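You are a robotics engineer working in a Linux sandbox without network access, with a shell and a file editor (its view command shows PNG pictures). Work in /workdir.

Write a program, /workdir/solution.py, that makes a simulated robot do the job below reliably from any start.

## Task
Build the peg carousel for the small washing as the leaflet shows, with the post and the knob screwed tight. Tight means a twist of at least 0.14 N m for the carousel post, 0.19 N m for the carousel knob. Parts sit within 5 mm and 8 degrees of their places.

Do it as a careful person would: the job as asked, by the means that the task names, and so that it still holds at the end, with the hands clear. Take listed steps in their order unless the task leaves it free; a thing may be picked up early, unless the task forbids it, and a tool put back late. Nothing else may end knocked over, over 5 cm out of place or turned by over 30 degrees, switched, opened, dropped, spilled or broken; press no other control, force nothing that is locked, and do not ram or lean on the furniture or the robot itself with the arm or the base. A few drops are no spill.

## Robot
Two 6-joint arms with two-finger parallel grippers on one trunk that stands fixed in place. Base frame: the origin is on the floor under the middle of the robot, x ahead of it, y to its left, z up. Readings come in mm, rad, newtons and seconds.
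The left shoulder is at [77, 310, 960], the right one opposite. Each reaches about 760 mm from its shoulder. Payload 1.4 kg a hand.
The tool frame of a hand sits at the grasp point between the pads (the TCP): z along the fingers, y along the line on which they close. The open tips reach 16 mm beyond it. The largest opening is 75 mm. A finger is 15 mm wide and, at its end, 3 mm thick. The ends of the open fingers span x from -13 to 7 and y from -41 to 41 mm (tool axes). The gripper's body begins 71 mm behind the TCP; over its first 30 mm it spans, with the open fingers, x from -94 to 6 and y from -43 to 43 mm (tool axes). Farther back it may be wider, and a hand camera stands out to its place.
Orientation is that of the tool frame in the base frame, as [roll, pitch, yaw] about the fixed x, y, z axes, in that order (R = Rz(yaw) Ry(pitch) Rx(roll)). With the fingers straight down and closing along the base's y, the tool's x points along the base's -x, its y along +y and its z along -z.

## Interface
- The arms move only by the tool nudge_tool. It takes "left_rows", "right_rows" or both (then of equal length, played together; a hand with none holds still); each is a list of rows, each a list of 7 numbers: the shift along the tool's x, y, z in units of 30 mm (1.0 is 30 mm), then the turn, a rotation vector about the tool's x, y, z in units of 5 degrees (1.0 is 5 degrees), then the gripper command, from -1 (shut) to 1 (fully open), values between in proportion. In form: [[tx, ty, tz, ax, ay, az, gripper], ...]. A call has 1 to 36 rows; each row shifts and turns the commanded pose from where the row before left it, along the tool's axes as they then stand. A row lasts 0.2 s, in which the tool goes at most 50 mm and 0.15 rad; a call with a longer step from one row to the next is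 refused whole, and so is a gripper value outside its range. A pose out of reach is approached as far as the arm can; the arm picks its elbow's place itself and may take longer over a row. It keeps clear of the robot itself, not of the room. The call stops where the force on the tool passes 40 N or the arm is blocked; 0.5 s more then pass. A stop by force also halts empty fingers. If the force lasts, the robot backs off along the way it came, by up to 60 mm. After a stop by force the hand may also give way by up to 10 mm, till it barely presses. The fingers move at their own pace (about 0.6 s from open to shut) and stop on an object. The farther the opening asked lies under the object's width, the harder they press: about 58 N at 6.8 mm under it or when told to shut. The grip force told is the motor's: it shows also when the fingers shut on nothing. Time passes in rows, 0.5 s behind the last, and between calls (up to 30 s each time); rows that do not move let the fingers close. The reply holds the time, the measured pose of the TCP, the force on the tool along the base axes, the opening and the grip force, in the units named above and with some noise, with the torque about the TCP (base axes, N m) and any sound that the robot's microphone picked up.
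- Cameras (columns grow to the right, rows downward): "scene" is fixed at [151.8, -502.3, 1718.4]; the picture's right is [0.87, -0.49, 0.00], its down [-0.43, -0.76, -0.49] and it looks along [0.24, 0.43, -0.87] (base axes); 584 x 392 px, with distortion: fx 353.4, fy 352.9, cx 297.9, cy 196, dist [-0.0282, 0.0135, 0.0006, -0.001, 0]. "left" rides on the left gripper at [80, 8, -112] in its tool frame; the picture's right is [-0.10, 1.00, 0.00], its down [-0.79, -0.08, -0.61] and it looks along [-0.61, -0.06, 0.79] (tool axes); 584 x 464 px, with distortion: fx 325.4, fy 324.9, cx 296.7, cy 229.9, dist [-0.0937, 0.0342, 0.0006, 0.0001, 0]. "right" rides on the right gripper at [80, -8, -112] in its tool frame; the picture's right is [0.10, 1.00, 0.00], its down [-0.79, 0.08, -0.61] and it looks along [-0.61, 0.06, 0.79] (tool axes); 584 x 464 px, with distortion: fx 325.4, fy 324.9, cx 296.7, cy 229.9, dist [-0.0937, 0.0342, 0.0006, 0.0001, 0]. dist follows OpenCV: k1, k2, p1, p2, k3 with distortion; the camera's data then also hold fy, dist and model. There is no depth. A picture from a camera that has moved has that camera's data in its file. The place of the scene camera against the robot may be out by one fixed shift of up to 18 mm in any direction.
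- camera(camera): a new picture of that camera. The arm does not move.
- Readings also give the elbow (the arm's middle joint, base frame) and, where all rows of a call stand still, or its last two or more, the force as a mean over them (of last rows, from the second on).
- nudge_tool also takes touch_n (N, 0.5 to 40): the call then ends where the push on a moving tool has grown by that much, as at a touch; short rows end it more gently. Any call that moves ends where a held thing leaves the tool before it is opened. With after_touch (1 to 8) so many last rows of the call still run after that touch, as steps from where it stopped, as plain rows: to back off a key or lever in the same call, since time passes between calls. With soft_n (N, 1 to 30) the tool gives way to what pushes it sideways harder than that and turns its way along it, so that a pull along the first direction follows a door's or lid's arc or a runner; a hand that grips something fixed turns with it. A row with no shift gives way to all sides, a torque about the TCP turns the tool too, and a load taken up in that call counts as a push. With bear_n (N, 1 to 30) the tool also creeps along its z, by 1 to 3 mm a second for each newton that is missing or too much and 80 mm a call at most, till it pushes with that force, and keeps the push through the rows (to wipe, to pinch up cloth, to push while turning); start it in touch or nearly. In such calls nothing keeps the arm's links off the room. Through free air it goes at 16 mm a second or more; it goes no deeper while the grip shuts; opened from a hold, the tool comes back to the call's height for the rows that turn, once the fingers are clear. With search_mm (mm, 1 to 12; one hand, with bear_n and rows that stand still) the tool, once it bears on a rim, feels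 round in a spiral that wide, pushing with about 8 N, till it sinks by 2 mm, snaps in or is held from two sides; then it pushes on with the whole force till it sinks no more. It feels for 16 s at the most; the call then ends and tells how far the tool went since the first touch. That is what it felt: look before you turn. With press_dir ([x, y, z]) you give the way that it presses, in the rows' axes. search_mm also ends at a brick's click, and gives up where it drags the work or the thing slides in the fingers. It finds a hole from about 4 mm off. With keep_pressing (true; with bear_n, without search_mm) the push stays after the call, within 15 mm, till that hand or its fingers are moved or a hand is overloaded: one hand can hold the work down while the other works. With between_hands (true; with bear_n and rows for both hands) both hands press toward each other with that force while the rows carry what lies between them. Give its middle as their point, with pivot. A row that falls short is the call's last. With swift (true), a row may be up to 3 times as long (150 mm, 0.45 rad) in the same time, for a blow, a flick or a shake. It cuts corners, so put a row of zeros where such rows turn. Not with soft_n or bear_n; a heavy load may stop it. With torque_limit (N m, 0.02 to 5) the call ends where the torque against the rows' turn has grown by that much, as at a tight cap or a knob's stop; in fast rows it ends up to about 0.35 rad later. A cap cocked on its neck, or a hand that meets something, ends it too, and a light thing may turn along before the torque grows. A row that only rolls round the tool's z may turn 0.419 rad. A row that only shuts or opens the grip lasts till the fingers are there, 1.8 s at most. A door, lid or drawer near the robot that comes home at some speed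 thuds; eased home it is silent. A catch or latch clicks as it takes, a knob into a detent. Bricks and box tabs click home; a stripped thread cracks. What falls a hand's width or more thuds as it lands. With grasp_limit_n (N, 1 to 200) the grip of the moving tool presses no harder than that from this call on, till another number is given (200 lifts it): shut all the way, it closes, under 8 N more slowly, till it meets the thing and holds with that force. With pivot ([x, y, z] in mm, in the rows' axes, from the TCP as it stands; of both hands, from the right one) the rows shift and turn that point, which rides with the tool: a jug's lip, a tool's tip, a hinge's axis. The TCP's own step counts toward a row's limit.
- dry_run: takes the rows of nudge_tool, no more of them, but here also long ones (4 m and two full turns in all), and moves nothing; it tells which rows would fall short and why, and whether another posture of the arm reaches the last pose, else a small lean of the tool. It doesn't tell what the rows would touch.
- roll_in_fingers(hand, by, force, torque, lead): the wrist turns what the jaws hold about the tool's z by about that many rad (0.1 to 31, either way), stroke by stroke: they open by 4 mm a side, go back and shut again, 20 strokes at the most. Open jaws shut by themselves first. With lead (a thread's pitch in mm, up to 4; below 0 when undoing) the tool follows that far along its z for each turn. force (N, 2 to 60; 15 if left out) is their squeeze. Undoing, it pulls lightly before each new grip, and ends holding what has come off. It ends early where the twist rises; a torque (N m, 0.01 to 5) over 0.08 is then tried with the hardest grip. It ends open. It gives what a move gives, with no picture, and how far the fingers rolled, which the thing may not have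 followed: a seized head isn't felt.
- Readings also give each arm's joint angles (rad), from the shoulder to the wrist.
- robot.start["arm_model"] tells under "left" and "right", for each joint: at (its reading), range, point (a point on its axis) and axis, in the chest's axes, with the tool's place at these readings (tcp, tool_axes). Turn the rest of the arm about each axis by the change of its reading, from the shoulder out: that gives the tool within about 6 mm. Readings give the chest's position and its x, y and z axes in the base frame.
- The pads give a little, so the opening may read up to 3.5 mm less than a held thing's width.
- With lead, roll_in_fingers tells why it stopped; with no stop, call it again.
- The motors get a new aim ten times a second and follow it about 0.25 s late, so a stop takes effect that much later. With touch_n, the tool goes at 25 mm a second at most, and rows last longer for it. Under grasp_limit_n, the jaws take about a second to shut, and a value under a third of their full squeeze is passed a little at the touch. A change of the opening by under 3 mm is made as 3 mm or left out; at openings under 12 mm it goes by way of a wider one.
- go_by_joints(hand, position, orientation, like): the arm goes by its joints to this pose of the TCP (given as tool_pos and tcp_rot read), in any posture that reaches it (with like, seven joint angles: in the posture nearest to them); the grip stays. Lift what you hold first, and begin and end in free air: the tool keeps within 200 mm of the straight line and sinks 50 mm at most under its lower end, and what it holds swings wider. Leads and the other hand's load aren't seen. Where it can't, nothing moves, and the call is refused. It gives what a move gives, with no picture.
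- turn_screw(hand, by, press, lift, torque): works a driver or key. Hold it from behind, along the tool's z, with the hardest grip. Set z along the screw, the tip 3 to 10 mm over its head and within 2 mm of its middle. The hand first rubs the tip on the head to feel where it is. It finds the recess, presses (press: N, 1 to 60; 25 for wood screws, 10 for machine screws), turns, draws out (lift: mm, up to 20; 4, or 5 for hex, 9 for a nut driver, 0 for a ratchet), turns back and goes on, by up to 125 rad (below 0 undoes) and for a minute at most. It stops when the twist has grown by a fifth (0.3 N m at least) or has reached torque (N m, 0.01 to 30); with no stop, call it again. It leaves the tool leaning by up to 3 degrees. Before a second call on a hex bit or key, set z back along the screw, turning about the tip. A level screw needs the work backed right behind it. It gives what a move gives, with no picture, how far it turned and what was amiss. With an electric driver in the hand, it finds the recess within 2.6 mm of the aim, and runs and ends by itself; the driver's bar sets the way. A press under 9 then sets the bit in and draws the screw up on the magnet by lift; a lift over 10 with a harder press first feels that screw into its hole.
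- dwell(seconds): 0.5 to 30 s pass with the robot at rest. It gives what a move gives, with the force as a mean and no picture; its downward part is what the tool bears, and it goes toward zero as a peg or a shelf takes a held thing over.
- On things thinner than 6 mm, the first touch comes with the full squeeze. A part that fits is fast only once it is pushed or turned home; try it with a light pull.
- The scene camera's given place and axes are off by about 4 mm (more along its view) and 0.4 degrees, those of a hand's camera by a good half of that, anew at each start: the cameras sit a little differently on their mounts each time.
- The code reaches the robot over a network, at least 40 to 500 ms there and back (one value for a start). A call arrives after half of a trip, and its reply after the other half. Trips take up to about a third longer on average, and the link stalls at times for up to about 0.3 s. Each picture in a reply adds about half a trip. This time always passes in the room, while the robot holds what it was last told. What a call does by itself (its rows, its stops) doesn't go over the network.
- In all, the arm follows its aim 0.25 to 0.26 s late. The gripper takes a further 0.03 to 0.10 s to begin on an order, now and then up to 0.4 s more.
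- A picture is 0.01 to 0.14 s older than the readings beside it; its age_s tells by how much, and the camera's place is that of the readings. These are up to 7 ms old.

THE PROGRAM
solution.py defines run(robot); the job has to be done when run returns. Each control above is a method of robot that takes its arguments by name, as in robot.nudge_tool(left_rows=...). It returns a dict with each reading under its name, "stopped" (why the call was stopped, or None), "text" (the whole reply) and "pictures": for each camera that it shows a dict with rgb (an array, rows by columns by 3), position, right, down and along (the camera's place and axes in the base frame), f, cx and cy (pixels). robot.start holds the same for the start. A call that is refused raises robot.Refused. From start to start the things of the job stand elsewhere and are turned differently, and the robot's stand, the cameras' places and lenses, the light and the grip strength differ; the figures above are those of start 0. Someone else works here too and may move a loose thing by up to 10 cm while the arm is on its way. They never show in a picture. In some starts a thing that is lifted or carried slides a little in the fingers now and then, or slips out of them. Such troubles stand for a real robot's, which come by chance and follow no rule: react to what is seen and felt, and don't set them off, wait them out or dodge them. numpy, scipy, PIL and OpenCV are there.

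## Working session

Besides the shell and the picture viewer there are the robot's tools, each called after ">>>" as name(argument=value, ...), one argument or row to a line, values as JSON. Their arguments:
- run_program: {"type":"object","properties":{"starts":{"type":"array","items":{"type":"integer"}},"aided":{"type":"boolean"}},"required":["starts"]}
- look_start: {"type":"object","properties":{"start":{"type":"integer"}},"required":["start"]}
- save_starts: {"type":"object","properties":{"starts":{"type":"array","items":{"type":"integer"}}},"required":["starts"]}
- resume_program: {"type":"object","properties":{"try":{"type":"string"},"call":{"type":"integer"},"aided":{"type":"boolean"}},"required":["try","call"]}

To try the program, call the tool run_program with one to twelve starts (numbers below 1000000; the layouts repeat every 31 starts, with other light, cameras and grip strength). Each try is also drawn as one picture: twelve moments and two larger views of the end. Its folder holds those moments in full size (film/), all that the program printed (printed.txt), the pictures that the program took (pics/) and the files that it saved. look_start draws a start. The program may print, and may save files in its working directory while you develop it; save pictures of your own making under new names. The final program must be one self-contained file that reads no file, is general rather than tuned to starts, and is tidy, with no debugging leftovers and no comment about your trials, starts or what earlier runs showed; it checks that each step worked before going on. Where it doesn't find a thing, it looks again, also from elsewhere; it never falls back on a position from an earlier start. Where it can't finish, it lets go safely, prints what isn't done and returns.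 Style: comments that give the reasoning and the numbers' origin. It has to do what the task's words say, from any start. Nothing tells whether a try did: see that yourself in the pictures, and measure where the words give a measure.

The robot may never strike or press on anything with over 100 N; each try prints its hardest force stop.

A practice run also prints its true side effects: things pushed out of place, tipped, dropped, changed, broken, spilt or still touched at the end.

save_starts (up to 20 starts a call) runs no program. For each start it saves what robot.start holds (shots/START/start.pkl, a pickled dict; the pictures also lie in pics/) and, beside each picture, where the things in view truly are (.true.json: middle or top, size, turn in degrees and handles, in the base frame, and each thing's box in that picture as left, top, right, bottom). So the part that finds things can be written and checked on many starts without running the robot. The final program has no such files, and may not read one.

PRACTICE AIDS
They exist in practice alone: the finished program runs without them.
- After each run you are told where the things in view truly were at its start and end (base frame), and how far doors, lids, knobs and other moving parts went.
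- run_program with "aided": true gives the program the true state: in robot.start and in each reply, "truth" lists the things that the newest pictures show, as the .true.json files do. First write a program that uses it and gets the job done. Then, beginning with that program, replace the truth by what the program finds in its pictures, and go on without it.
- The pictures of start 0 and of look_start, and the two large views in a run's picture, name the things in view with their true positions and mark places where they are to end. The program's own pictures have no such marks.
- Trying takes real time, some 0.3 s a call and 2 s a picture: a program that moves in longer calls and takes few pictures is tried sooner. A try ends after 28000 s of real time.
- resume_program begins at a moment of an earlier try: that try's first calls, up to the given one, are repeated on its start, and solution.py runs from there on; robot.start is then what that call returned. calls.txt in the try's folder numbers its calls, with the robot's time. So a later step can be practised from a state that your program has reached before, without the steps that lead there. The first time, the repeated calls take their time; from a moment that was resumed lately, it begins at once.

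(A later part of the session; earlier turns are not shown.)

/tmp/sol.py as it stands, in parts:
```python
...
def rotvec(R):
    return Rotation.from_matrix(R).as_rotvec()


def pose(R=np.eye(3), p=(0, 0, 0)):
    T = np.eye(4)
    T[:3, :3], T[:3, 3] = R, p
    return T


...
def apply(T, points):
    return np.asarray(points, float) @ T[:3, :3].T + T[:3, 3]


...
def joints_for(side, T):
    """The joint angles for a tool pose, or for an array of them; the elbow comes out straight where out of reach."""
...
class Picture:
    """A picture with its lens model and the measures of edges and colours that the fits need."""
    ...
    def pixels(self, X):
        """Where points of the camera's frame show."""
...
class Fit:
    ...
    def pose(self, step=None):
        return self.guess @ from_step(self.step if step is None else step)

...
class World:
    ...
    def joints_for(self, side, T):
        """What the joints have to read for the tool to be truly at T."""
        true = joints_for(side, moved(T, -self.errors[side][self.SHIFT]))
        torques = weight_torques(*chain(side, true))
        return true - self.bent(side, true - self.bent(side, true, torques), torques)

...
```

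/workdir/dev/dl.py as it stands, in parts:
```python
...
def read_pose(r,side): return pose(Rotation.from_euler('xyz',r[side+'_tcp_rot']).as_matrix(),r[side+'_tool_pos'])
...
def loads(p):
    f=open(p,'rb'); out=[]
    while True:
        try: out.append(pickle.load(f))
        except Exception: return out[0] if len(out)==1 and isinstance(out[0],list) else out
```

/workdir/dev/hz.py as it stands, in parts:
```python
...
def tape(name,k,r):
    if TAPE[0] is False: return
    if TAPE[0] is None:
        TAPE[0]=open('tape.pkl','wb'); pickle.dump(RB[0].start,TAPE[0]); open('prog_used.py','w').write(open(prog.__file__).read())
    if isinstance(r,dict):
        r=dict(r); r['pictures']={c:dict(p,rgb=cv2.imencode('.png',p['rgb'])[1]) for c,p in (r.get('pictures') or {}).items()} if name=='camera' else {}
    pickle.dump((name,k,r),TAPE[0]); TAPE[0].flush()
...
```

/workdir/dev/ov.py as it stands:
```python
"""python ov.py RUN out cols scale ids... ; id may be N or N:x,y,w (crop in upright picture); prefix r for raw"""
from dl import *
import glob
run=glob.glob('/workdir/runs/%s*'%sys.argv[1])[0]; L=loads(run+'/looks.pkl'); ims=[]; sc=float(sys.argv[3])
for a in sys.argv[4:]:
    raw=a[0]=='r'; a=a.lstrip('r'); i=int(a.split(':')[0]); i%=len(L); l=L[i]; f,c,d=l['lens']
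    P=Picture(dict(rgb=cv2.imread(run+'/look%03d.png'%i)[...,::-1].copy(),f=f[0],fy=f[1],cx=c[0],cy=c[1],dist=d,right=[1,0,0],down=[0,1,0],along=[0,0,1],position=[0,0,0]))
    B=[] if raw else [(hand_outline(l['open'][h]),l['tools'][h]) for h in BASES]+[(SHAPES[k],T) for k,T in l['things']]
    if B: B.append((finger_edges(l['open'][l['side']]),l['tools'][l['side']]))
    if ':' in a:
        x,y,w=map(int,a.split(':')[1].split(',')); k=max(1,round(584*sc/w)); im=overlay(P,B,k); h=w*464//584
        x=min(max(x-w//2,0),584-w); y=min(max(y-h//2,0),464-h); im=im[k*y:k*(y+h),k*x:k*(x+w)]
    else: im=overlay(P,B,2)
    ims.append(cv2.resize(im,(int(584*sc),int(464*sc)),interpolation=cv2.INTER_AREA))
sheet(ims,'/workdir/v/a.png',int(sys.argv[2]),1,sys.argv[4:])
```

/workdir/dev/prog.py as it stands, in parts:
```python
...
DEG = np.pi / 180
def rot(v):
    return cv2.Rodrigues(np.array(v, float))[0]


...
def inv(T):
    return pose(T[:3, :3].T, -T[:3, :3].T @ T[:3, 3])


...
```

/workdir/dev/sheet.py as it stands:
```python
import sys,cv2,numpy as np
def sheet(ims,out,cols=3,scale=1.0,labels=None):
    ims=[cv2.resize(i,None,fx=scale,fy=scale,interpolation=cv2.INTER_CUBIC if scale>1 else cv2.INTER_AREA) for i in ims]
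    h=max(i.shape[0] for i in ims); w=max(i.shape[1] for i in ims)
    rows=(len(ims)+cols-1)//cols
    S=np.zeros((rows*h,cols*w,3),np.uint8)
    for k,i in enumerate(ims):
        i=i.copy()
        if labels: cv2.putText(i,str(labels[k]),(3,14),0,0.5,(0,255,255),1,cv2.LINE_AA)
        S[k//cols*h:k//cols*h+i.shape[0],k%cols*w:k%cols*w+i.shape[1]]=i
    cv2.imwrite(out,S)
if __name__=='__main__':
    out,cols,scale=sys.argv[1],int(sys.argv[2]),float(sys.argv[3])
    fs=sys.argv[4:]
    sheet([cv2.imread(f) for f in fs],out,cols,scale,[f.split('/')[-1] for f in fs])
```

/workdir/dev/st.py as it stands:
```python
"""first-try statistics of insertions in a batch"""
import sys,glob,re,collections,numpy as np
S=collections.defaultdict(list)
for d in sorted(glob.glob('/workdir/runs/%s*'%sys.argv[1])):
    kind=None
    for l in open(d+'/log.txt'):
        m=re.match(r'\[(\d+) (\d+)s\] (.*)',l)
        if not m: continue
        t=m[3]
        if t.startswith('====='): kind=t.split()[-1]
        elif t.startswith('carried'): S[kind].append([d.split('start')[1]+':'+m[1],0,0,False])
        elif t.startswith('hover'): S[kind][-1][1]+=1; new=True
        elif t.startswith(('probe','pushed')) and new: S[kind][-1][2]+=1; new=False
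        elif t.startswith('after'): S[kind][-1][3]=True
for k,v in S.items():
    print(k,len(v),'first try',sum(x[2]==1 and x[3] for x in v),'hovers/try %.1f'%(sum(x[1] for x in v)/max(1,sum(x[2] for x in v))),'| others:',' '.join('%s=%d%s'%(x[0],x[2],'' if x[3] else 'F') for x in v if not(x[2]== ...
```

>>> run_program(
  starts=[60,38,34,14,19,10,30,23],
  aided=true,
)

```text
start 60: the program ran to its end; ended at 1810 s after 1265 calls; force stops 0; side effects: none; picture: runs/036_start60/film.png
truly, at the start (base frame, mm): carousel foot middle [502.0, 153.0, 771.0], turned -69.0 degrees; drip dish middle [581.0, -123.0, 772.0], turned -95.0 degrees; carousel hub middle [375.0, -212.0, 785.0], turned -95.0 degrees; carousel arm middle [347.0, 401.0, 778.0], turned -88.0 degrees; hanging peg middle [366.0, -47.0, 793.0], turned -95.0 degrees; carousel arm middle [391.0, 402.0, 778.0], turned -88.0 degrees; hanging peg middle [360.0, -109.0, 793.0], turned -95.0 degrees; carousel arm middle [435.0, 404.0, 778.0], turned -88.0 degrees; hanging peg middle [427.0, -53.0, 793.0], turned -95.0 degrees; carousel arm middle [479.0, 406.0, 778.0], turned -88.0 degrees; hanging peg middle [422.0, -115.0, 793.0], turned -95.0 degrees; carousel arm middle [511.0, 394.0, 768.0], turned 175.0 degrees; hanging peg middle [489.0, -59.0, 793.0], turned -95.0 degrees; carousel arm middle [567.0, 409.0, 778.0], turned -88.0 degrees; hanging peg middle [469.0, -96.0, 793.0], turned 20.0 degrees; clamp disc middle [490.0, -223.0, 768.0], turned -95.0 degrees
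truly, at the end (base frame, mm): carousel foot middle [388.0, 156.0, 771.0], turned -69.0 degrees; drip dish middle [388.0, 156.0, 786.0], turned -46.0 degrees; carousel hub middle [388.0, 157.0, 953.0], turned 46.0 degrees; carousel arm middle [368.0, 241.0, 950.0], turned 102.0 degrees; hanging peg middle [481.0, 261.0, 949.0], turned -131.0 degrees; carousel arm middle [304.0, 176.0, 950.0], turned 168.0 degrees; hanging peg middle [295.0, 55.0, 949.0], turned -132.0 degrees; carousel arm middle [446.0, 221.0, 950.0], turned 49.0 degrees; hanging peg middle [523.0, 128.0, 949.0], turned 170.0 degrees; carousel arm middle [414.0, 74.0, 950.0], turned -72.0 degrees; hanging peg middle [358.0, 293.0, 949.0], turned -78.0 degrees; carousel arm middle [472.0, 139.0, 950.0], turned -12.0 degrees; hanging peg middle [430.0, 24.0, 949.0], turned -73.0 degrees; carousel arm middle [330.0, 93.0, 950.0], turned -132.0 degrees; hanging peg middle [251.0, 186.0, 949.0], turned -12.0 degrees; clamp disc middle [388.0, 158.0, 974.0], turned -151.0 degrees
The post is tight at 0.34 N m.
fitting the disc: there is no room for the hand
fitting the disc: the disc sits so in the fingers that it can't be brought in
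The knob is tight at 0.23 N m.
The carousel is built.
3077s real, 1810s robot, fitted 17

start 38: the program ran to its end; ended at 1904 s after 1066 calls; force stops 0; side effects: none; picture: runs/036_start38/film.png
truly, at the start (base frame, mm): carousel foot middle [556.0, 206.0, 771.0], turned 10.0 degrees; drip dish middle [579.0, -73.0, 772.0], turned -87.0 degrees; carousel hub middle [389.0, -193.0, 785.0], turned -87.0 degrees; carousel arm middle [352.0, 490.0, 778.0], turned -90.0 degrees; hanging peg middle [355.0, -32.0, 793.0], turned -87.0 degrees; carousel arm middle [396.0, 490.0, 778.0], turned -90.0 degrees; hanging peg middle [358.0, -94.0, 793.0], turned -87.0 degrees; carousel arm middle [440.0, 490.0, 778.0], turned -90.0 degrees; hanging peg middle [416.0, -28.0, 793.0], turned -87.0 degrees; carousel arm middle [484.0, 489.0, 778.0], turned -90.0 degrees; hanging peg middle [420.0, -90.0, 793.0], turned -87.0 degrees; carousel arm middle [528.0, 489.0, 778.0], turned -90.0 degrees; hanging peg middle [478.0, -24.0, 793.0], turned -87.0 degrees; carousel arm middle [572.0, 489.0, 778.0], turned -90.0 degrees; hanging peg middle [482.0, -86.0, 793.0], turned -87.0 degrees; clamp disc middle [504.0, -186.0, 768.0], turned -87.0 degrees
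truly, at the end (base frame, mm): carousel foot middle [346.0, 242.0, 771.0], turned -15.0 degrees; drip dish middle [345.0, 242.0, 786.0], turned -168.0 degrees; carousel hub middle [346.0, 242.0, 953.0], turned 82.0 degrees; carousel arm middle [333.0, 157.0, 949.0], turned -98.0 degrees; hanging peg middle [325.0, 105.0, 947.0], turned -99.0 degrees; carousel arm middle [413.0, 188.0, 949.0], turned -39.0 degrees; hanging peg middle [454.0, 155.0, 947.0], turned -39.0 degrees; carousel arm middle [426.0, 274.0, 949.0], turned 21.0 degrees; carousel arm middle [264.0, 213.0, 949.0], turned -161.0 degrees; hanging peg middle [476.0, 294.0, 947.0], turned 21.0 degrees; carousel arm middle [277.0, 296.0, 949.0], turned 143.0 degrees; hanging peg middle [365.0, 380.0, 947.0], turned -98.0 degrees; carousel arm middle [358.0, 328.0, 949.0], turned 82.0 degrees; hanging peg middle [215.0, 196.0, 947.0], turned 19.0 degrees; clamp disc middle [345.0, 243.0, 974.0], turned -124.0 degrees; carousel post middle [346.0, 242.0, 884.0], turned 164.0 degrees
The post is tight at 0.30 N m.
tightening the knob: the carousel isn't where it was
The knob is tight at 0.33 N m.
The carousel is built.
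2993s real, 1904s robot, fitted 17

start 34: the program ran to its end; ended at 2370 s after 1500 calls; force stops 0; side effects: none; picture: runs/036_start34/film.png
truly, at the start (base frame, mm): carousel foot middle [567.0, 119.0, 771.0], turned 142.0 degrees; drip dish middle [589.0, -165.0, 772.0], turned -97.0 degrees; carousel hub middle [381.0, -249.0, 785.0], turned -97.0 degrees; carousel arm middle [354.0, 397.0, 778.0], turned -92.0 degrees; hanging peg middle [375.0, -84.0, 793.0], turned -97.0 degrees; carousel arm middle [398.0, 395.0, 778.0], turned -92.0 degrees; hanging peg middle [368.0, -146.0, 793.0], turned -97.0 degrees; carousel arm middle [442.0, 394.0, 778.0], turned -92.0 degrees; hanging peg middle [437.0, -92.0, 793.0], turned -97.0 degrees; carousel arm middle [478.0, 422.0, 768.0], turned -81.0 degrees; hanging peg middle [429.0, -153.0, 793.0], turned -97.0 degrees; carousel arm middle [530.0, 390.0, 778.0], turned -92.0 degrees; hanging peg middle [498.0, -99.0, 793.0], turned -97.0 degrees; carousel arm middle [574.0, 389.0, 778.0], turned -92.0 degrees; hanging peg middle [491.0, -161.0, 793.0], turned -97.0 degrees; clamp disc middle [495.0, -263.0, 768.0], turned -97.0 degrees
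truly, at the end (base frame, mm): carousel hub middle [354.0, 188.0, 953.0], turned -123.0 degrees; carousel arm middle [314.0, 265.0, 949.0], turned 117.0 degrees; carousel arm middle [400.0, 261.0, 950.0], turned 58.0 degrees; hanging peg middle [419.0, 64.0, 948.0], turned -63.0 degrees; carousel arm middle [268.0, 192.0, 949.0], turned 177.0 degrees; hanging peg middle [290.0, 312.0, 947.0], turned -62.0 degrees; carousel arm middle [441.0, 183.0, 950.0], turned -3.0 degrees; hanging peg middle [429.0, -153.0, 793.0], turned -97.0 degrees; carousel arm middle [394.0, 110.0, 949.0], turned -63.0 degrees; hanging peg middle [498.0, -99.0, 793.0], turned -97.0 degrees; hanging peg middle [492.0, -161.0, 793.0], turned -97.0 degrees; clamp disc middle [353.0, 187.0, 974.0], turned -94.0 degrees; carousel knob middle [354.0, 188.0, 992.0], turned -97.0 degrees; carousel arm tray middle [489.0, 397.0, 768.0], turned -92.0 degrees; carousel peg tray middle [488.0, -194.0, 778.0], turned -97.0 degrees
placing the foot: the foot isn't where it was
The post is tight at 0.38 N m.
The knob is tight at 0.27 N m.
fitting the peg: the peg can't be lined up
fitting the peg: the peg doesn't go in
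fitting the peg: the peg doesn't go in
EXC prog.Trouble: cap
Not done: fitting the peg and all after it.
4356s real, 2370s robot, fitted 14

start 14: the program ran to its end; ended at 1189 s after 786 calls; force stops 0; side effects: none; picture: runs/036_start14/film.png
truly, at the start (base frame, mm): carousel foot middle [476.0, 285.0, 771.0], turned 168.0 degrees; drip dish middle [587.0, 32.0, 772.0], turned -88.0 degrees; carousel hub middle [394.0, -82.0, 785.0], turned -88.0 degrees; carousel arm middle [359.0, 625.0, 778.0], turned -95.0 degrees; hanging peg middle [364.0, 80.0, 793.0], turned -88.0 degrees; carousel arm middle [403.0, 621.0, 778.0], turned -95.0 degrees; hanging peg middle [366.0, 19.0, 793.0], turned -88.0 degrees; carousel arm middle [447.0, 617.0, 778.0], turned -95.0 degrees; hanging peg middle [426.0, 82.0, 793.0], turned -88.0 degrees; carousel arm middle [491.0, 613.0, 778.0], turned -95.0 degrees; hanging peg middle [428.0, 20.0, 793.0], turned -88.0 degrees; carousel arm middle [535.0, 609.0, 778.0], turned -95.0 degrees; hanging peg middle [488.0, 84.0, 793.0], turned -88.0 degrees; carousel arm middle [579.0, 605.0, 778.0], turned -95.0 degrees; hanging peg middle [469.0, 46.0, 793.0], turned 137.0 degrees; clamp disc middle [508.0, -78.0, 768.0], turned -88.0 degrees
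truly, at the end (base frame, mm): carousel foot middle [410.0, 299.0, 771.0], turned 154.0 degrees; drip dish middle [410.0, 299.0, 786.0], turned -119.0 degrees; carousel hub middle [411.0, 299.0, 953.0], turned 70.0 degrees; carousel arm middle [466.0, 232.0, 948.0], turned -50.0 degrees; hanging peg middle [364.0, 80.0, 793.0], turned -88.0 degrees; carousel arm middle [381.0, 218.0, 948.0], turned -110.0 degrees; hanging peg middle [366.0, 19.0, 793.0], turned -88.0 degrees; carousel arm middle [496.0, 314.0, 948.0], turned 10.0 degrees; hanging peg middle [426.0, 82.0, 793.0], turned -88.0 degrees; carousel arm middle [441.0, 380.0, 948.0], turned 70.0 degrees; hanging peg middle [428.0, 20.0, 793.0], turned -88.0 degrees; carousel arm middle [355.0, 366.0, 948.0], turned 130.0 degrees; hanging peg middle [488.0, 84.0, 793.0], turned -88.0 degrees; carousel arm middle [325.0, 284.0, 948.0], turned -170.0 degrees; hanging peg middle [469.0, 46.0, 793.0], turned 137.0 degrees; clamp disc middle [411.0, 299.0, 975.0], turned -64.0 degrees
fitting the post: the post sits so in the fingers that it can't be brought in
fitting the post: the post sits so in the fingers that it can't be brought in
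The post is tight at 0.25 N m.
fitting the knob: no knob is to be found where a hand can take it
fitting the knob: no knob is to be found where a hand can take it
fitting the knob: no knob is to be found where a hand can take it
fitting the knob: no knob is to be found where a hand can take it
EXC prog.Trouble: cap
Not done: fitting the knob and all after it.
1642s real, 1189s robot, fitted 10

start 19: the program ran to its end; ended at 1989 s after 1044 calls; force stops 0; side effects: none; picture: runs/036_start19/film.png
truly, at the start (base frame, mm): carousel foot middle [484.0, 177.0, 771.0], turned -75.0 degrees; drip dish middle [518.0, -55.0, 772.0], turned -88.0 degrees; carousel hub middle [325.0, -170.0, 785.0], turned -88.0 degrees; carousel arm middle [297.0, 502.0, 778.0], turned -94.0 degrees; hanging peg middle [294.0, -8.0, 793.0], turned -88.0 degrees; carousel arm middle [340.0, 498.0, 778.0], turned -94.0 degrees; hanging peg middle [296.0, -70.0, 793.0], turned -88.0 degrees; carousel arm middle [384.0, 495.0, 778.0], turned -94.0 degrees; hanging peg middle [356.0, -6.0, 793.0], turned -88.0 degrees; carousel arm middle [428.0, 492.0, 778.0], turned -94.0 degrees; hanging peg middle [358.0, -68.0, 793.0], turned -88.0 degrees; carousel arm middle [472.0, 489.0, 778.0], turned -94.0 degrees; hanging peg middle [418.0, -3.0, 793.0], turned -88.0 degrees; carousel arm middle [516.0, 486.0, 778.0], turned -94.0 degrees; hanging peg middle [408.0, -42.0, 793.0], turned -154.0 degrees; clamp disc middle [440.0, -166.0, 768.0], turned -88.0 degrees
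truly, at the end (base frame, mm): carousel foot middle [348.0, 219.0, 771.0], turned -117.0 degrees; drip dish middle [347.0, 219.0, 786.0], turned -112.0 degrees; carousel hub middle [347.0, 219.0, 953.0], turned 177.0 degrees; carousel arm middle [394.0, 292.0, 949.0], turned 57.0 degrees; hanging peg middle [413.0, 97.0, 947.0], turned -62.0 degrees; carousel arm middle [434.0, 214.0, 949.0], turned -3.0 degrees; hanging peg middle [486.0, 213.0, 947.0], turned -2.0 degrees; carousel arm middle [307.0, 295.0, 949.0], turned 118.0 degrees; hanging peg middle [422.0, 336.0, 947.0], turned -123.0 degrees; carousel arm middle [388.0, 143.0, 949.0], turned -62.0 degrees; hanging peg middle [208.0, 226.0, 947.0], turned -3.0 degrees; carousel arm middle [261.0, 223.0, 949.0], turned 177.0 degrees; hanging peg middle [283.0, 341.0, 947.0], turned -62.0 degrees; carousel arm middle [301.0, 146.0, 949.0], turned -123.0 degrees; hanging peg middle [272.0, 101.0, 947.0], turned -127.0 degrees; clamp disc middle [347.0, 219.0, 974.0], turned -88.0 degrees
The post is tight at 0.31 N m.
The knob is tight at 0.30 N m.
The carousel is built.
3019s real, 1989s robot, fitted 17

start 10: the program ran to its end; ended at 1068 s after 373 calls; force stops 0; side effects: carousel post on the floor; picture: runs/036_start10/film.png
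truly, at the start (base frame, mm): carousel foot middle [530.0, 133.0, 771.0], turned -45.0 degrees; drip dish middle [522.0, -113.0, 772.0], turned -88.0 degrees; carousel hub middle [330.0, -229.0, 785.0], turned -88.0 degrees; carousel arm middle [311.0, 492.0, 778.0], turned -97.0 degrees; hanging peg middle [298.0, -67.0, 793.0], turned -88.0 degrees; carousel arm middle [355.0, 487.0, 778.0], turned -97.0 degrees; hanging peg middle [301.0, -129.0, 793.0], turned -88.0 degrees; carousel arm middle [399.0, 482.0, 778.0], turned -97.0 degrees; hanging peg middle [360.0, -64.0, 793.0], turned -88.0 degrees; carousel arm middle [442.0, 476.0, 778.0], turned -97.0 degrees; hanging peg middle [363.0, -126.0, 793.0], turned -88.0 degrees; carousel arm middle [486.0, 471.0, 778.0], turned -97.0 degrees; hanging peg middle [422.0, -62.0, 793.0], turned -88.0 degrees; carousel arm middle [530.0, 466.0, 778.0], turned -97.0 degrees; hanging peg middle [425.0, -124.0, 793.0], turned -88.0 degrees; clamp disc middle [445.0, -224.0, 768.0], turned -88.0 degrees
truly, at the end (base frame, mm): carousel foot middle [338.0, 175.0, 771.0], turned -2.0 degrees; drip dish middle [337.0, 175.0, 786.0], turned -154.0 degrees; carousel hub middle [330.0, -229.0, 785.0], turned -88.0 degrees; carousel arm middle [311.0, 492.0, 778.0], turned -97.0 degrees; hanging peg middle [298.0, -67.0, 793.0], turned -88.0 degrees; carousel arm middle [355.0, 487.0, 778.0], turned -97.0 degrees; hanging peg middle [301.0, -129.0, 793.0], turned -88.0 degrees; carousel arm middle [399.0, 482.0, 778.0], turned -97.0 degrees; hanging peg middle [360.0, -64.0, 793.0], turned -88.0 degrees; carousel arm middle [442.0, 476.0, 778.0], turned -97.0 degrees; hanging peg middle [363.0, -126.0, 793.0], turned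 -88.0 degrees; carousel arm middle [486.0, 471.0, 778.0], turned -97.0 degrees; carousel arm middle [530.0, 466.0, 778.0], turned -97.0 degrees; hanging peg middle [425.0, -124.0, 793.0], turned -88.0 degrees; clamp disc middle [445.0, -224.0, 768.0], turned -88.0 degrees; carousel post middle [-1.0, 267.0, 11.0], turned 76.0 degrees
fitting the dish: the dish can't be lined up
fitting the dish: the dish can't be lined up
fitting the post: the post has come off
fitting the post: no post is to be found where a hand can take it
fitting the post: no post is to be found where a hand can take it
fitting the post: no post is to be found where a hand can take it
EXC prog.Trouble: cap
Not done: fitting the post and all after it.
1671s real, 1068s robot, fitted 1

start 30: the program ran to its end; ended at 1905 s after 1221 calls; force stops 0; side effects: none; picture: runs/036_start30/film.png
truly, at the start (base frame, mm): carousel foot middle [411.0, 207.0, 771.0], turned 16.0 degrees; drip dish middle [530.0, -77.0, 772.0], turned -92.0 degrees; carousel hub middle [329.0, -178.0, 785.0], turned -92.0 degrees; carousel arm middle [298.0, 489.0, 778.0], turned -89.0 degrees; hanging peg middle [310.0, -14.0, 793.0], turned -92.0 degrees; carousel arm middle [342.0, 490.0, 778.0], turned -89.0 degrees; hanging peg middle [308.0, -76.0, 793.0], turned -92.0 degrees; carousel arm middle [386.0, 491.0, 778.0], turned -89.0 degrees; hanging peg middle [372.0, -16.0, 793.0], turned -92.0 degrees; carousel arm middle [425.0, 563.0, 768.0], turned -90.0 degrees; hanging peg middle [370.0, -78.0, 793.0], turned -92.0 degrees; carousel arm middle [474.0, 493.0, 778.0], turned -89.0 degrees; hanging peg middle [434.0, -19.0, 793.0], turned -92.0 degrees; carousel arm middle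 [518.0, 494.0, 778.0], turned -89.0 degrees; hanging peg middle [432.0, -81.0, 793.0], turned -92.0 degrees; clamp disc middle [444.0, -182.0, 768.0], turned -92.0 degrees
truly, at the end (base frame, mm): carousel foot middle [455.0, 234.0, 771.0], turned 2.0 degrees; drip dish middle [455.0, 233.0, 786.0], turned -108.0 degrees; carousel hub middle [455.0, 234.0, 953.0], turned -165.0 degrees; carousel arm middle [477.0, 318.0, 949.0], turned 75.0 degrees; hanging peg middle [490.0, 369.0, 947.0], turned -105.0 degrees; carousel arm middle [538.0, 256.0, 949.0], turned 14.0 degrees; hanging peg middle [321.0, 197.0, 947.0], turned 15.0 degrees; carousel arm middle [517.0, 174.0, 949.0], turned -44.0 degrees; hanging peg middle [417.0, 100.0, 947.0], turned -105.0 degrees; carousel arm middle [371.0, 211.0, 949.0], turned -164.0 degrees; hanging peg middle [555.0, 136.0, 947.0], turned -44.0 degrees; carousel arm middle [431.0, 151.0, 949.0], turned -106.0 degrees; hanging peg middle [355.0, 333.0, 947.0], turned -45.0 degrees; carousel arm middle [393.0, 296.0, 949.0], turned 135.0 degrees; hanging peg middle [536.0, -228.0, 770.0], turned 88.0 degrees; clamp disc middle [455.0, 234.0, 974.0], turned -113.0 degrees
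The post is tight at 0.29 N m.
fitting the arm: the arm sits so in the fingers that it can't be brought in
fitting the arm: the arm sits so in the fingers that it can't be brought in
The knob is tight at 0.27 N m.
fitting the peg: the hand met something
fitting the peg: no peg is to be found where a hand can take it
fitting the peg: no peg is to be found where a hand can take it
fitting the peg: no peg is to be found where a hand can take it
EXC prog.Trouble: cap
Not done: fitting the peg and all after it.
3106s real, 1905s robot, fitted 16

start 23: the program ran to its end; ended at 1629 s after 1096 calls; force stops 1, the hardest at 77 N; side effects: none; picture: runs/036_start23/film.png
truly, at the start (base frame, mm): carousel foot middle [462.0, 225.0, 771.0], turned 140.0 degrees; drip dish middle [493.0, -45.0, 772.0], turned -86.0 degrees; carousel hub middle [304.0, -168.0, 785.0], turned -86.0 degrees; carousel arm middle [260.0, 485.0, 778.0], turned -90.0 degrees; hanging peg middle [267.0, -7.0, 793.0], turned -86.0 degrees; carousel arm middle [304.0, 485.0, 778.0], turned -90.0 degrees; hanging peg middle [272.0, -69.0, 793.0], turned -86.0 degrees; carousel arm middle [348.0, 485.0, 778.0], turned -90.0 degrees; hanging peg middle [329.0, -2.0, 793.0], turned -86.0 degrees; carousel arm middle [392.0, 485.0, 778.0], turned -90.0 degrees; hanging peg middle [334.0, -64.0, 793.0], turned -86.0 degrees; carousel arm middle [436.0, 485.0, 778.0], turned -90.0 degrees; hanging peg middle [391.0, 2.0, 793.0], turned -86.0 degrees; carousel arm middle [480.0, 485.0, 778.0], turned -90.0 degrees; hanging peg middle [395.0, -60.0, 793.0], turned -86.0 degrees; clamp disc middle [419.0, -159.0, 768.0], turned -86.0 degrees
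truly, at the end (base frame, mm): carousel foot middle [345.0, 241.0, 771.0], turned 152.0 degrees; drip dish middle [345.0, 240.0, 786.0], turned -86.0 degrees; carousel hub middle [345.0, 241.0, 953.0], turned 128.0 degrees; carousel arm middle [430.0, 253.0, 949.0], turned 8.0 degrees; hanging peg middle [400.0, 368.0, 947.0], turned 67.0 degrees; carousel arm middle [398.0, 173.0, 949.0], turned -52.0 degrees; hanging peg middle [430.0, 132.0, 947.0], turned -51.0 degrees; carousel arm middle [379.0, 320.0, 949.0], turned 66.0 degrees; hanging peg middle [261.0, 353.0, 947.0], turned -52.0 degrees; carousel arm middle [312.0, 161.0, 949.0], turned -112.0 degrees; hanging peg middle [208.0, 223.0, 947.0], turned 7.0 degrees; carousel arm middle [293.0, 310.0, 949.0], turned 127.0 degrees; hanging peg middle [292.0, 112.0, 947.0], turned -112.0 degrees; carousel arm middle [259.0, 230.0, 949.0], turned -173.0 degrees; hanging peg middle [483.0, 260.0, 947.0], turned 6.0 degrees; clamp disc middle [344.0, 241.0, 974.0], turned -70.0 degrees
The post is tight at 0.40 N m.
The knob is tight at 0.28 N m.
fitting the peg: the peg slipped out of the fingers
The carousel is built.
2496s real, 1629s robot, fitted 17
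```

```bash
cd /workdir/dev; python3 st.py 036 2>&1 | tail -12 | cut -c1-220; for s in 60 38 34 14 19 10 30 23; do echo "== $s"; grep -n "TROUBLE\|stopped" /workdir/runs/036_start$s/log.txt | grep -v "as much as was asked" | cut -c1-170 | head -9; done
```

```text
Traceback (most recent call last):
  File "/workdir/dev/st.py", line 12, in <module>
    elif t.startswith('hover'): S[kind][-1][1]+=1; new=True
                                ~~~~~~~^^^^
IndexError: list index out of range
== 60
435:[594 935s] TROUBLE there is no room for the hand
439:[597 939s] TROUBLE the disc sits so in the fingers that it can't be brought in
== 38
529:[760 1399s] TROUBLE the carousel isn't where it was
== 34
148:[26 109s] TROUBLE the foot isn't where it was
801:[1094 1900s] TROUBLE the peg can't be lined up
893:[1275 2100s] TROUBLE the peg doesn't go in
988:[1460 2305s] TROUBLE the peg doesn't go in
998:    if len(TROUBLES)>most or RB[0].t>tmax: raise Trouble('cap')
== 14
217:[110 224s] TROUBLE the post sits so in the fingers that it can't be brought in
221:[114 230s] TROUBLE the post sits so in the fingers that it can't be brought in
660:[776 1152s] TROUBLE no knob is to be found where a hand can take it
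701:[779 1160s] TROUBLE no knob is to be found where a hand can take it
742:[780 1160s] TROUBLE no knob is to be found where a hand can take it
783:[782 1171s] TROUBLE no knob is to be found where a hand can take it
793:    if len(TROUBLES)>most or RB[0].t>tmax: raise Trouble('cap')
== 19
== 10
650:[99 338s] TROUBLE the dish can't be lined up
673:[127 373s] TROUBLE the dish can't be lined up
1029:[300 786s] TROUBLE the post has come off
1337:[360 1028s] TROUBLE no post is to be found where a hand can take it
1349:[367 1048s] TROUBLE no post is to be found where a hand can take it
1352:[369 1055s] TROUBLE no post is to be found where a hand can take it
1362:    if len(TROUBLES)>most or RB[0].t>tmax: raise Trouble('cap')
== 30
276:[329 576s] TROUBLE the arm sits so in the fingers that it can't be brought in
284:[336 592s] TROUBLE the arm sits so in the fingers that it can't be brought in
830:[1206 1843s] TEXT ['heard: thud', 'stopped in row 13 (left hand): the held thing left the tool; the commanded pose is now the measured one'] | stopped
831:[1206 1843s] TROUBLE the hand met something
928:[1214 1858s] TROUBLE no peg is to be found where a hand can take it
1021:[1215 1858s] TROUBLE no peg is to be found where a hand can take it
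1114:[1217 1882s] TROUBLE no peg is to be found where a hand can take it
1124:    if len(TROUBLES)>most or RB[0].t>tmax: raise Trouble('cap')
== 23
683:[930 1387s] TEXT ['stops so far: 1, the hardest at 77 N', 'stopped in row 4 (left hand): the force on the tool passed its limit at 77 N (the readings are from after t
684:[930 1387s] TROUBLE the peg slipped out of the fingers
```

```bash
cd /workdir/dev; grep -v "\] find \|arrive" /workdir/runs/036_start10/log.txt | awk -F'[][ ]' '$2<=300' | grep -v "missing\|tray " | cut -c1-190 | head -120
```

```text
[3 6s] look 0 right fing 0.88/5.5
 [ 470. -137.  763.]
 [ 381.  -90.  809.]
 [ 377. -151.  809.]
 [ 405. -246.  763.]
 [ 404. -236.  763.]
 [ 408. -246.  763.]]
[5 17s] look 1 right fing 0.87/0.0 peg 0.57/23.8
[5 17s] look 2 right fing 0.87/0.0 peg t 0.59/10.5 peg 0.59/19.6 peg 0.68/4.3 peg 0.68/5.6
[5 17s] look 3 right fing 0.87/0.0 peg t 0.65/4.5 peg 0.53/18.2 peg 0.73/0.1 peg 0.74/0.3
 [ 415. -228.  763.]
 [ 491.  114.  773.]
 [ 704. -236.  772.]
 [ 568. -237.  864.]
 [ 556. -238.  864.]
 [ 630. -237.  772.]]
[7 33s] look 4 right fing 0.85/0.0 peg t 0.55/7.6 peg 0.38(c0.3)/5.7 peg 0.73/0.2 peg 0.59/0.8
 [ 341. -134.  809.]
 [ 339. -135.  809.]
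 [ 420. -229.  763.]
 [ 708. -224.  772.]
 [ 436. -279.  772.]
 [ 669. -227.  772.]
 [ 419.  -41.  772.]]
[9 52s] look 5 right fing 0.82/0.0 peg 0.60/13.9 peg 0.58/6.4 peg 0.69/0.8
 [ 480.  108.  773.]
 [ 572. -240.  864.]
 [ 460. -280.  772.]
 [ 660. -236.  772.]]
[11 70s] look 6 right fing 0.79/0.0
 [440. 426. 789.]
 [488. 418. 789.]
 [524. 415. 774.]
 [500. 111. 773.]]
[13 80s] look 7 right fing 0.93/0.0 peg t 0.55/3.7 peg 0.59/8.4 peg 0.75/1.0
 [437. 409. 789.]
 [435. 414. 789.]
 [483. 112. 773.]]
[15 97s] look 8 right fing 0.80/0.0 peg 0.76/4.9 peg 0.48/0.3
 [ 424. -234.  763.]
 [ 449. -283.  772.]]
[17 108s] look 9 right fing 0.91/0.0 peg 0.78/2.3
 [ 421. -243.  763.]
 [ 404. -288.  772.]
 [ 365. -291.  772.]]
[19 118s] look 10 right fing 0.92/0.0 hub 0.71/7.9 peg 0.79/0.7 peg 0.71/0.6 peg 0.71/0.2
 [ 495. -124.  763.]
 [ 424. -234.  763.]
 [ 428. -239.  763.]
 [ 504.  103.  773.]
 [ 430. -559.  772.]
 [ 619. -228.  772.]
 [ 450. -553.  772.]]
[21 131s] look 11 right fing 0.79/0.0 peg t 0.81/0.3
[23 139s] look 12 right fing 0.89/0.0 peg t 0.77/3.7 peg 0.34/0.2 peg 0.25/0.1
 [ 499. -121.  763.]
 [ 504.  -68.  768.]
 [ 495.  119.  773.]]
[25 151s] look 13 right fing 0.83/0.0 post 0.58/2.5 peg t 0.66/0.9 peg 0.33/0.2 peg 0.33/0.1
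 [ 500. -121.  763.]
 [ 499.  118.  773.]
 [ 500.  115.  773.]]
[27 163s] look 14 right fing 0.86/0.0 hub 0.71/4.1 peg 0.71/0.2 peg 0.68/0.3 peg 0.75/0.2
 [ 498. -136.  763.]
 [ 481. -122.  763.]]
[29 174s] look 15 right fing 0.90/0.0
 [352. 440. 789.]
 [393. 434. 789.]
 [311. 442. 789.]
 [431. 424. 789.]
 [322. 442. 768.]
 [314. 472. 789.]
 [438. 389. 774.]]
[31 189s] look 16 right fing 0.77/0.0 disc 0.63/1.5 peg 0.36/0.1 peg 0.70/0.5 peg 0.77/0.7 peg 0.15/0.0
 [261. 419. 774.]]
[33 198s] look 17 right fing 0.92/0.0 disc 0.58/4.6 peg t 0.76/0.7 post 0.57/0.7 peg 0.81/0.2 peg 0.77/0.1
 [ 496. -126.  763.]
 [ 480. -125.  763.]]
[36 211s] look 18 left fing 0.92/1.8 foot 0.50/40.0 peg t 0.59/21.6
[38 217s] look 19 left fing 0.89/0.1 foot 0.92/30.6
[38 217s] look 20 left fing 0.90/0.0 foot 0.91/0.1 arm 0.91/0.1 arm 0.92/0.0 arm 0.93/0.0 arm 0.93/0.0 arm 0.89/0.0 arm t 0.70/1.7 knob 0.91/0.0
[40 229s] look 21 left fing 0.81/0.0 arm 0.91/9.6 arm 0.96/0.3 knob 0.84/0.2 arm t 0.77/0.2 arm 0.92/0.5
[42 234s] look 22 left fing 0.91/0.0 foot 0.92/3.6 arm 0.92/2.5 arm 0.94/0.2 arm 0.88/0.1 arm t 0.64/0.3 arm 0.91/0.1 arm 0.89/0.1
[42 234s] CHECKPOINT 00f 42
[42 234s] ===== placing the foot
[42 234s] foot [494.11 120.22] [306.83 165.48] 367.05 459.64 118
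[42 234s] plan 17.77 left foot grasp 10 spin 0 2
[45 252s] look 23 left foot 0.89/7.3 dish 0.81/1.5 peg t 0.40/0.4 post 0.40(c0.2)/12.0
[49 256s] look 24 left foot 0.89/0.6 dish 0.82/0.6 peg t 0.38/4.1 post 0.41(c0.0)/9.5
[57 269s] look 25 left foot 0.86/5.6 hub 0.32/5.0 disc 0.50(c0.4)/9.4 peg 0.38(c0.3)/5.8 peg 0.35(c0.0)/11.9 peg 0.43(c0.5)/11.6 peg 0.33(c0.3)/10.5
[57 269s] CHECKPOINT 00 57
[57 269s] ===== fitting the dish
[61 279s] look 26 right fing 0.84/0.0 dish 0.42/5.1 disc 0.59/1.2 foot 0.53/8.9 peg t 0.67/2.8 peg 0.69/0.4 peg 0.63/0.5 peg 0.62/0.1 peg 0.75/0.2 peg 0.51/0.1 peg 0.60/0.1
[61 279s] plan 18.97 left dish grasp 0 spin 0 9
[65 292s] look 27 left dish 0.85/4.4 disc 0.13/10.1 peg t 0.20/6.5 peg 0.20(c0.0)/2.3 peg 0.15(c0.6)/4.8 post 0.28/11.1
[69 296s] look 28 left dish 0.86/1.1 disc 0.14/9.8 peg t 0.19/6.9 peg 0.15(c0.0)/2.7 peg 0.16(c0.5)/3.1 post 0.21/12.6
[73 301s] look 29 left dish* 0.83/4.1 disc 0.14/11.1 peg t 0.18/6.7 peg 0.17(c0.0)/4.8 peg 0.18(c0.6)/9.0 post 0.28/12.6
[73 301s] in hand [-0.12  1.53  0.13 -0.32  0.72  0.5 ]
[75 314s] view [ 0.38  0.76 -0.53]
[77 314s] look 30 right fing 0.88/0.0 dish* 0.40/12.8 dish* 0.74/17.6 foot 0.35/11.5 foot 0.77/13.9
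[77 314s] look 31 left dish* 0.45/8.2 dish* 0.89/14.2 foot 0.63(c0.3)/12.4 disc 0.42(c0.4)/2.1 arm 0.81/0.8 peg 0.22(c0.3)/6.1 arm 0.87/0.2 arm t 0.28/0.1 peg 0.27(c0.0)/7.3
[82 319s] look 32 right fing 0.84/0.0 dish* 0.45/9.8 dish* 0.77/12.6 foot 0.77/0.3
[82 319s] look 33 left dish* 0.44/6.5 dish* 0.90/11.8 foot 0.40(c0.5)/7.5 arm 0.81/0.5 peg 0.21(c0.0)/5.1 arm t 0.23/0.1 arm 0.88/0.1
[82 319s] hover [ 2.12  1.79 12.33] aside [0. 0.]
[87 325s] look 34 right fing 0.83/0.0 dish* 0.44/7.8 dish* 0.74/10.6 foot 0.74/0.2
[87 325s] look 35 left dish* 0.48/5.8 dish* 0.90/9.9 foot 0.39(c0.0)/5.3 disc 0.27/0.9 peg 0.24(c0.2)/3.3 arm t 0.79/1.9 arm 0.66/0.2 arm 0.35/0.0
[87 325s] hover [-3.27 -1.27  7.04] aside [0. 0.]
[91 330s] look 36 left dish* 0.89/0.9 foot 0.33(c0.3)/6.5 disc 0.65/3.7 peg 0.20(c0.3)/0.1 arm t 0.77/0.5
[91 330s] hover [ 1.02 -5.4  11.22] aside [0. 0.]
[95 334s] look 37 left dish* 0.85/0.8 foot 0.31(c0.1)/5.3 disc 0.50/1.2 arm t 0.87/1.8 peg 0.21(c0.0)/1.2 arm 0.48/0.2 arm 0.56/0.2
[95 334s] hover [ 1.52 -2.58 11.48] aside [0. 0.]
[99 338s] look 38 left dish* 0.82/1.1 foot 0.31(c0.3)/5.9 arm t 0.79/0.6 arm 0.51/0.3 peg 0.26(c0.0)/1.7 arm 0.69/0.2
[99 338s] hover [ 0.99 -3.78 11.03] aside [0. 0.]
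[99 338s] TROUBLE the dish can't be lined up
[100 338s] look 39 left dish* 0.87/0.4 foot 0.33(c0.4)/6.0 arm t 0.81/0.2 arm 0.51/0.2 peg 0.26(c0.0)/1.7 arm 0.73/0.2
[101 341s] ===== fitting the dish
[103 348s] view [ 0.2   0.86 -0.47]
[105 348s] look 40 right fing 0.78/0.0 dish* 0.51/11.0 dish* 0.76/13.2 foot 0.87/2.3
[105 348s] look 41 left dish* 0.55/8.0 dish* 0.90/10.4 foot 0.45/5.4 arm 0.91/1.7 arm 0.70/0.4 arm t 0.28/0.0 arm 0.92/0.4
[110 353s] look 42 right fing 0.79/0.0 dish* 0.48/8.6 dish* 0.75/11.2 foot 0.84/0.4
```

```bash
cd /workdir/dev; head -75 /workdir/runs/036_start10/log.txt | grep -v "^ \[" | cut -c1-130 | head -60; python3 ov.py 036_start10 3 0.9 r0 0 1 3 10 17
```

```text
[3 6s] look 0 right fing 0.88/5.5
[3 6s] find dish [125  56] 0.61/1.0/0
[3 6s] find dish [130  64] 0.61/1.0/0
[3 6s] find arm [128  70] 0.41/1.0/0 0.43/1.0/0 0.43/1.0/10 0.43/1.0/10 0.39/1.0/90 0.46/1.0/90 0.44/1.0/90 0.41/1.0/90
[3 6s] find arm [119  64] 0.43/1.0/0 0.39/1.0/0 0.43/1.0/10 0.44/1.0/10 0.44/1.0/90 0.40/1.0/90 0.42/1.0/90 0.40/1.0/90
[3 6s] find arm [127  64] 0.43/1.0/0 0.44/1.0/0 0.42/1.0/10 0.45/1.0/10 0.43/1.0/90 0.45/1.0/90 0.44/1.0/90 0.41/1.0/90
[3 6s] find arm [135  55] 0.32/1.0/0 0.00/1.0/0 0.31/1.0/10 0.42/1.0/10 0.36/1.0/90 0.00/1.0/90 0.31/1.0/90 0.00/1.0/90
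[3 6s] find knob [111  61] 0.35/1.0/0
[3 6s] find knob [134  59] 0.30/1.0/0
[3 6s] find knob [134  68] 0.37/1.0/0
[3 6s] find peg [149  56] 0.66/1.0/0 0.59/1.0/85 0.53/1.0/84
[3 6s] find peg [167  22] 0.76/1.0/0 0.60/1.0/85 0.45/0.9/84
[3 6s] find peg [156  36] 0.79/1.0/0 0.53/1.0/85 0.49/1.0/84
[3 6s] find peg [140  13] 0.76/0.9/0 0.52/0.9/85 0.52/0.8/84
[3 6s] find peg [128  43] 0.61/1.0/0 0.59/1.0/85 0.44/1.0/84
[3 6s] find hub [90 38] 0.31/1.0/0
[3 6s] find hub [143  42] 0.36/1.0/0
[3 6s] find hub [120  36] 0.28/1.0/0
[3 6s] find hub [144  30] 0.30/1.0/0
[3 6s] find hub [83 23] 0.27/0.9/0
[3 6s] find hub [121  29] 0.29/1.0/0
[3 6s] find disc [91 32] 0.53/1.0/0
[3 6s] find disc [100  35] 0.52/1.0/0
[3 6s] find disc [133  35] 0.32/1.0/0
[3 6s] find disc [50 22] 0.19/1.0/0
[3 6s] find disc [96 32] 0.52/1.0/0
[3 6s] find foot [92 37] 0.30/1.0/0
[3 6s] find foot [99 21] 0.39/0.8/0
[3 6s] find foot [103  32] 0.31/0.8/0
[3 6s] find foot [64 46] 0.16/1.0/0
[3 6s] missing ['dish', 'arm', 'knob', 'peg', 'hub', 'disc', 'foot', 'post', 'arm tray', 'peg tray'] [[ 454. -141.  763.]
[5 17s] look 1 right fing 0.87/0.0 peg 0.57/23.8
[5 17s] find dish [148  50] 0.59/1.0/0
[5 17s] find arm [138  66] 0.43/1.0/0 0.40/1.0/0 0.40/1.0/10 0.37/1.0/10 0.36/1.0/90 0.34/1.0/90 0.40/1.0/90 0.37/1.0/90
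[5 17s] find arm [144  66] 0.40/1.0/0 0.38/1.0/0 0.42/1.0/10 0.37/1.0/10 0.40/1.0/90 0.35/1.0/90 0.40/1.0/90 0.38/1.0/90
[5 17s] find arm [148  62] 0.42/1.0/0 0.35/1.0/0 0.43/1.0/10 0.40/1.0/10 0.35/1.0/90 0.35/1.0/90 0.40/1.0/90 0.35/1.0/90
[5 17s] find arm [139  61] 0.41/1.0/0 0.38/1.0/0 0.42/1.0/10 0.37/1.0/10 0.42/1.0/90 0.35/1.0/90 0.41/1.0/90 0.38/1.0/90
[5 17s] find arm [142  38] 0.37/1.0/0 0.28/1.0/0 0.32/1.0/10 0.39/1.0/10 0.36/1.0/90 0.40/1.0/90 0.33/1.0/90 0.36/1.0/90
[5 17s] find arm [128  62] 0.44/1.0/0 0.36/1.0/0 0.38/1.0/10 0.42/1.0/10 0.39/1.0/90 0.37/1.0/90 0.37/1.0/90 0.39/1.0/90
[5 17s] find arm [167  48] 0.35/1.0/0 0.36/1.0/0 0.41/1.0/10 0.38/1.0/10 0.28/1.0/90 0.42/1.0/90 0.33/1.0/90 0.43/1.0/90
[5 17s] find arm [160  66] 0.37/1.0/0 0.43/1.0/0 0.40/1.0/10 0.36/1.0/10 0.33/1.0/90 0.43/1.0/90 0.33/1.0/90 0.00/1.0/90
[5 17s] find arm [167  43] 0.32/1.0/0 0.36/1.0/0 0.46/1.0/10 0.00/1.0/90 0.44/1.0/90 0.45/1.0/90
[5 17s] find arm [165  64] 0.39/1.0/0 0.00/1.0/0 0.39/1.0/10 0.40/1.0/10 0.40/1.0/90 0.40/1.0/90 0.00/1.0/90 0.00/1.0/90
[5 17s] find arm [160  42] 0.34/1.0/0 0.45/1.0/0 0.47/1.0/10 0.30/1.0/90 0.30/1.0/90 0.31/1.0/90 0.44/1.0/90
[5 17s] find arm [161  55] 0.32/1.0/0 0.42/1.0/0 0.36/1.0/10 0.42/1.0/10 0.32/1.0/90 0.45/1.0/90 0.35/1.0/90 0.39/1.0/90
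[5 17s] find knob [155  65] 0.42/1.0/0
[5 17s] find knob [147  50] 0.19/1.0/0
[5 17s] find knob [165  57] 0.27/1.0/0
[5 17s] find knob [160  65] 0.42/1.0/0
[5 17s] find knob [128  52] 0.37/1.0/0
[5 17s] find peg [160  32] 0.72/1.0/0 0.43/1.0/85 0.41/1.0/84
[5 17s] find peg [183  39] 0.74/1.0/0 0.55/1.0/85 0.45/1.0/84
[5 17s] find hub [114  42] 0.29/1.0/0
[5 17s] find hub [89 31] 0.27/1.0/0
[5 17s] find hub [99 72] 0.22/1.0/0
[5 17s] find hub [173  39] 0.31/1.0/0
[5 17s] find hub [174  28] 0.31/1.0/0
[5 17s] find hub [83 65] 0.18/1.0/0
[5 17s] find hub [107  25] 0.21/0.9/0
[5 17s] find disc [103  33] 0.25/1.0/0
```

View /workdir/v/a.png

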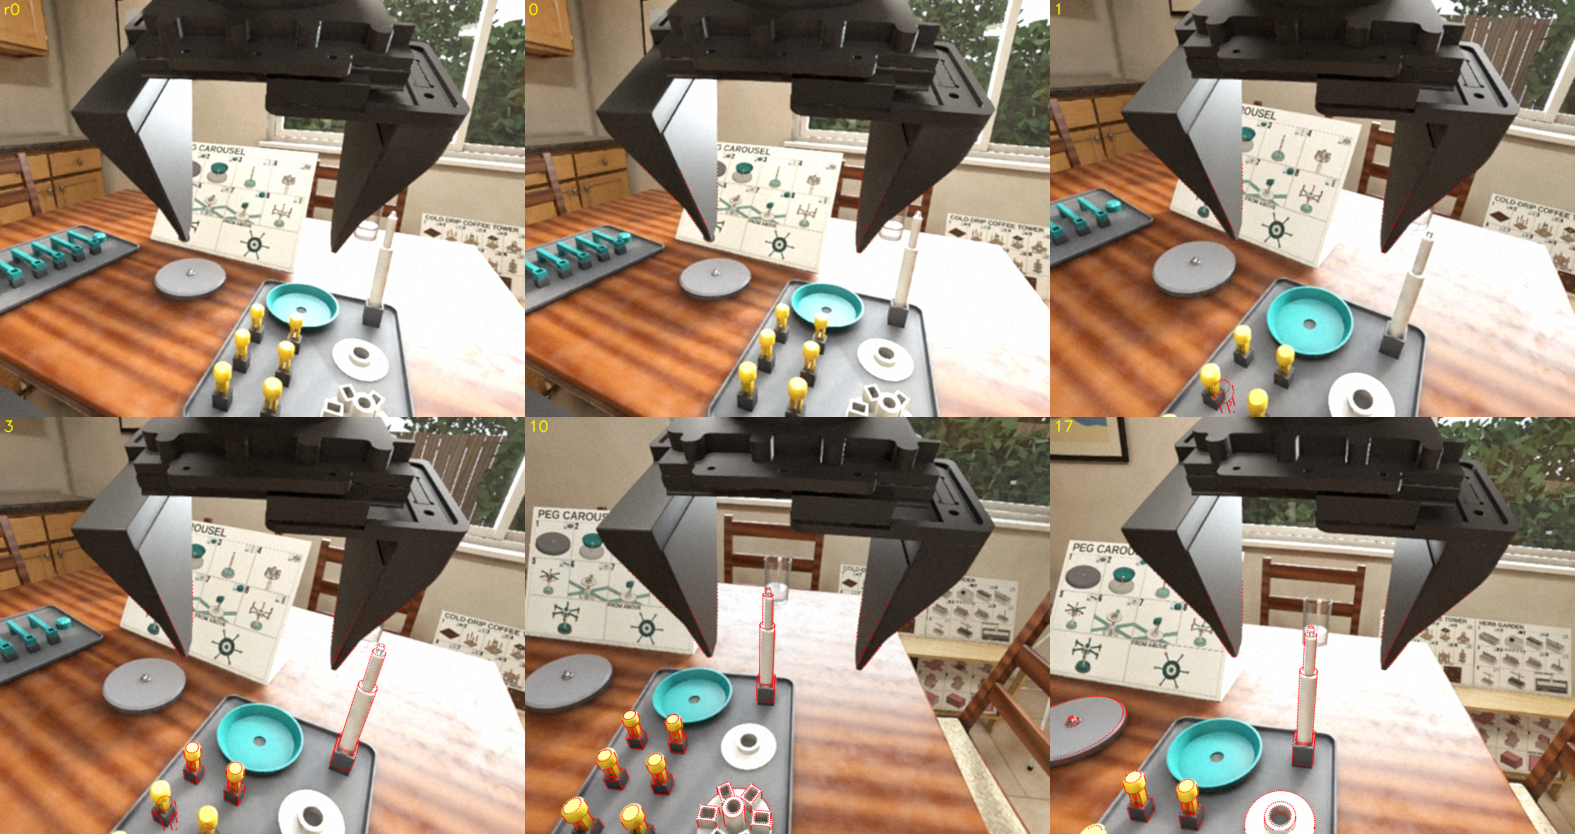

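```bash
cd /workdir/dev; cat t11.py | head -30 | cut -c1-200; cat > t27.py <<'EOF'
from dl import *; import glob
run=glob.glob('/workdir/runs/%s*'%sys.argv[1])[0]; T=loads(run+'/tape.pkl')
n,k,r=T[3]; p=dict(r['pictures']['right']); p['rgb']=cv2.imdecode(p['rgb'],1); 
if p['rgb'][...,0].mean()<p['rgb'][...,2].mean(): p['rgb']=p['rgb'][...,::-1].copy()
P=Picture(p); print(P.given.round(2), joints_for('right',read_pose(T[2][2],'right'))/DEG)
s=1/0.9; px=np.array([(190,276),(302,313),(360,353),(222,370),(272,385),(242,335),(286,347),(256,310),(296,321)])*s
X=np.array([(530,133,779),(522,-113,765),(445,-224,775),(298,-67,825),(301,-129,825),(360,-64,825),(363,-126,825),(422,-62,825),(425,-124,825)],float)
K=np.array([[P.focal[0],0,P.centre[0]],[0,P.focal[1],P.centre[1]],[0,0,1]])
for flip in (0,1):
    u=np.array([583,463])-px if flip else px
    ok,rv,tv=cv2.solvePnP(X,u,K,P.dist,flags=cv2.SOLVEPNP_SQPNP); C=inv(pose(rot(rv.ravel()),tv.ravel()))
    print(flip,np.abs(P.pixels(apply(inv(C),X))-u).max(),(C[:3,3]-P.given[:3,3]).round(),rotvec(C[:3,:3]@P.given[:3,:3].T)/DEG)
EOF
python3 t27.py 036_start10
```

```text
import sys; from rp import replay
import importlib.util,glob
run,kind,par,a0,a1=sys.argv[1],sys.argv[2],sys.argv[3],int(sys.argv[4]),int(sys.argv[5])
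d=glob.glob('/workdir/runs/%s*'%run)[0]
M=replay(run,0); import hz; from hz import *
acc=World.accept
def rel(s):
    p=next((t for t in s.things if t.holder and t.kind==kind),None)
    if p is None: return None
    return (inv(s.one(par).T)@s.place(p))[:3,3]@s.one(par).T[:3,:3].T
def accept(s,f):
    a=rel(s)
    if a is None or not a0<RB[0].n<a1: return acc(s,f)
    acc(s,f); k=[k for k,v in SHAPES.items() if v is f.shape]
    print(RB[0].n,k,'rel',a.round(1),'->',rel(s).round(1),'step',deg(f.step),'sur %.1f'%f.surprise(f.step))
World.accept=accept
fo=World.follow
def follow(s,side,q):
    a=rel(s); fo(s,side,q)
    if a is not None and a0<RB[0].n<a1 and np.abs(rel(s)-a).max()>0.05: print(RB[0].n,'follow',side,rel(s).round(1),'play',(s.errors[side][s.PLAY]/DEG).round(2))
World.follow=follow
M=hz.Builder(M.rig.robot); M.rig.robot.rb.limit=a1
try: M.build()
except BaseException as e: print(repr(e))
[[  -0.37    0.34    0.86   81.9 ]
 [   0.93    0.19    0.32 -195.9 ]
 [  -0.05    0.92   -0.39 1110.7 ]
 [   0.      0.      0.      1.  ]] [ 54.25 -27.07 109.79  73.15 -17.52 -33.53]
0 2.422339972341831 [-19.   1.  -3.] [-158.5   -57.26   60.76]
1 2.3014053227055484 [-18.   1.  -1.] [ 2.98 -4.49 -0.24]
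```

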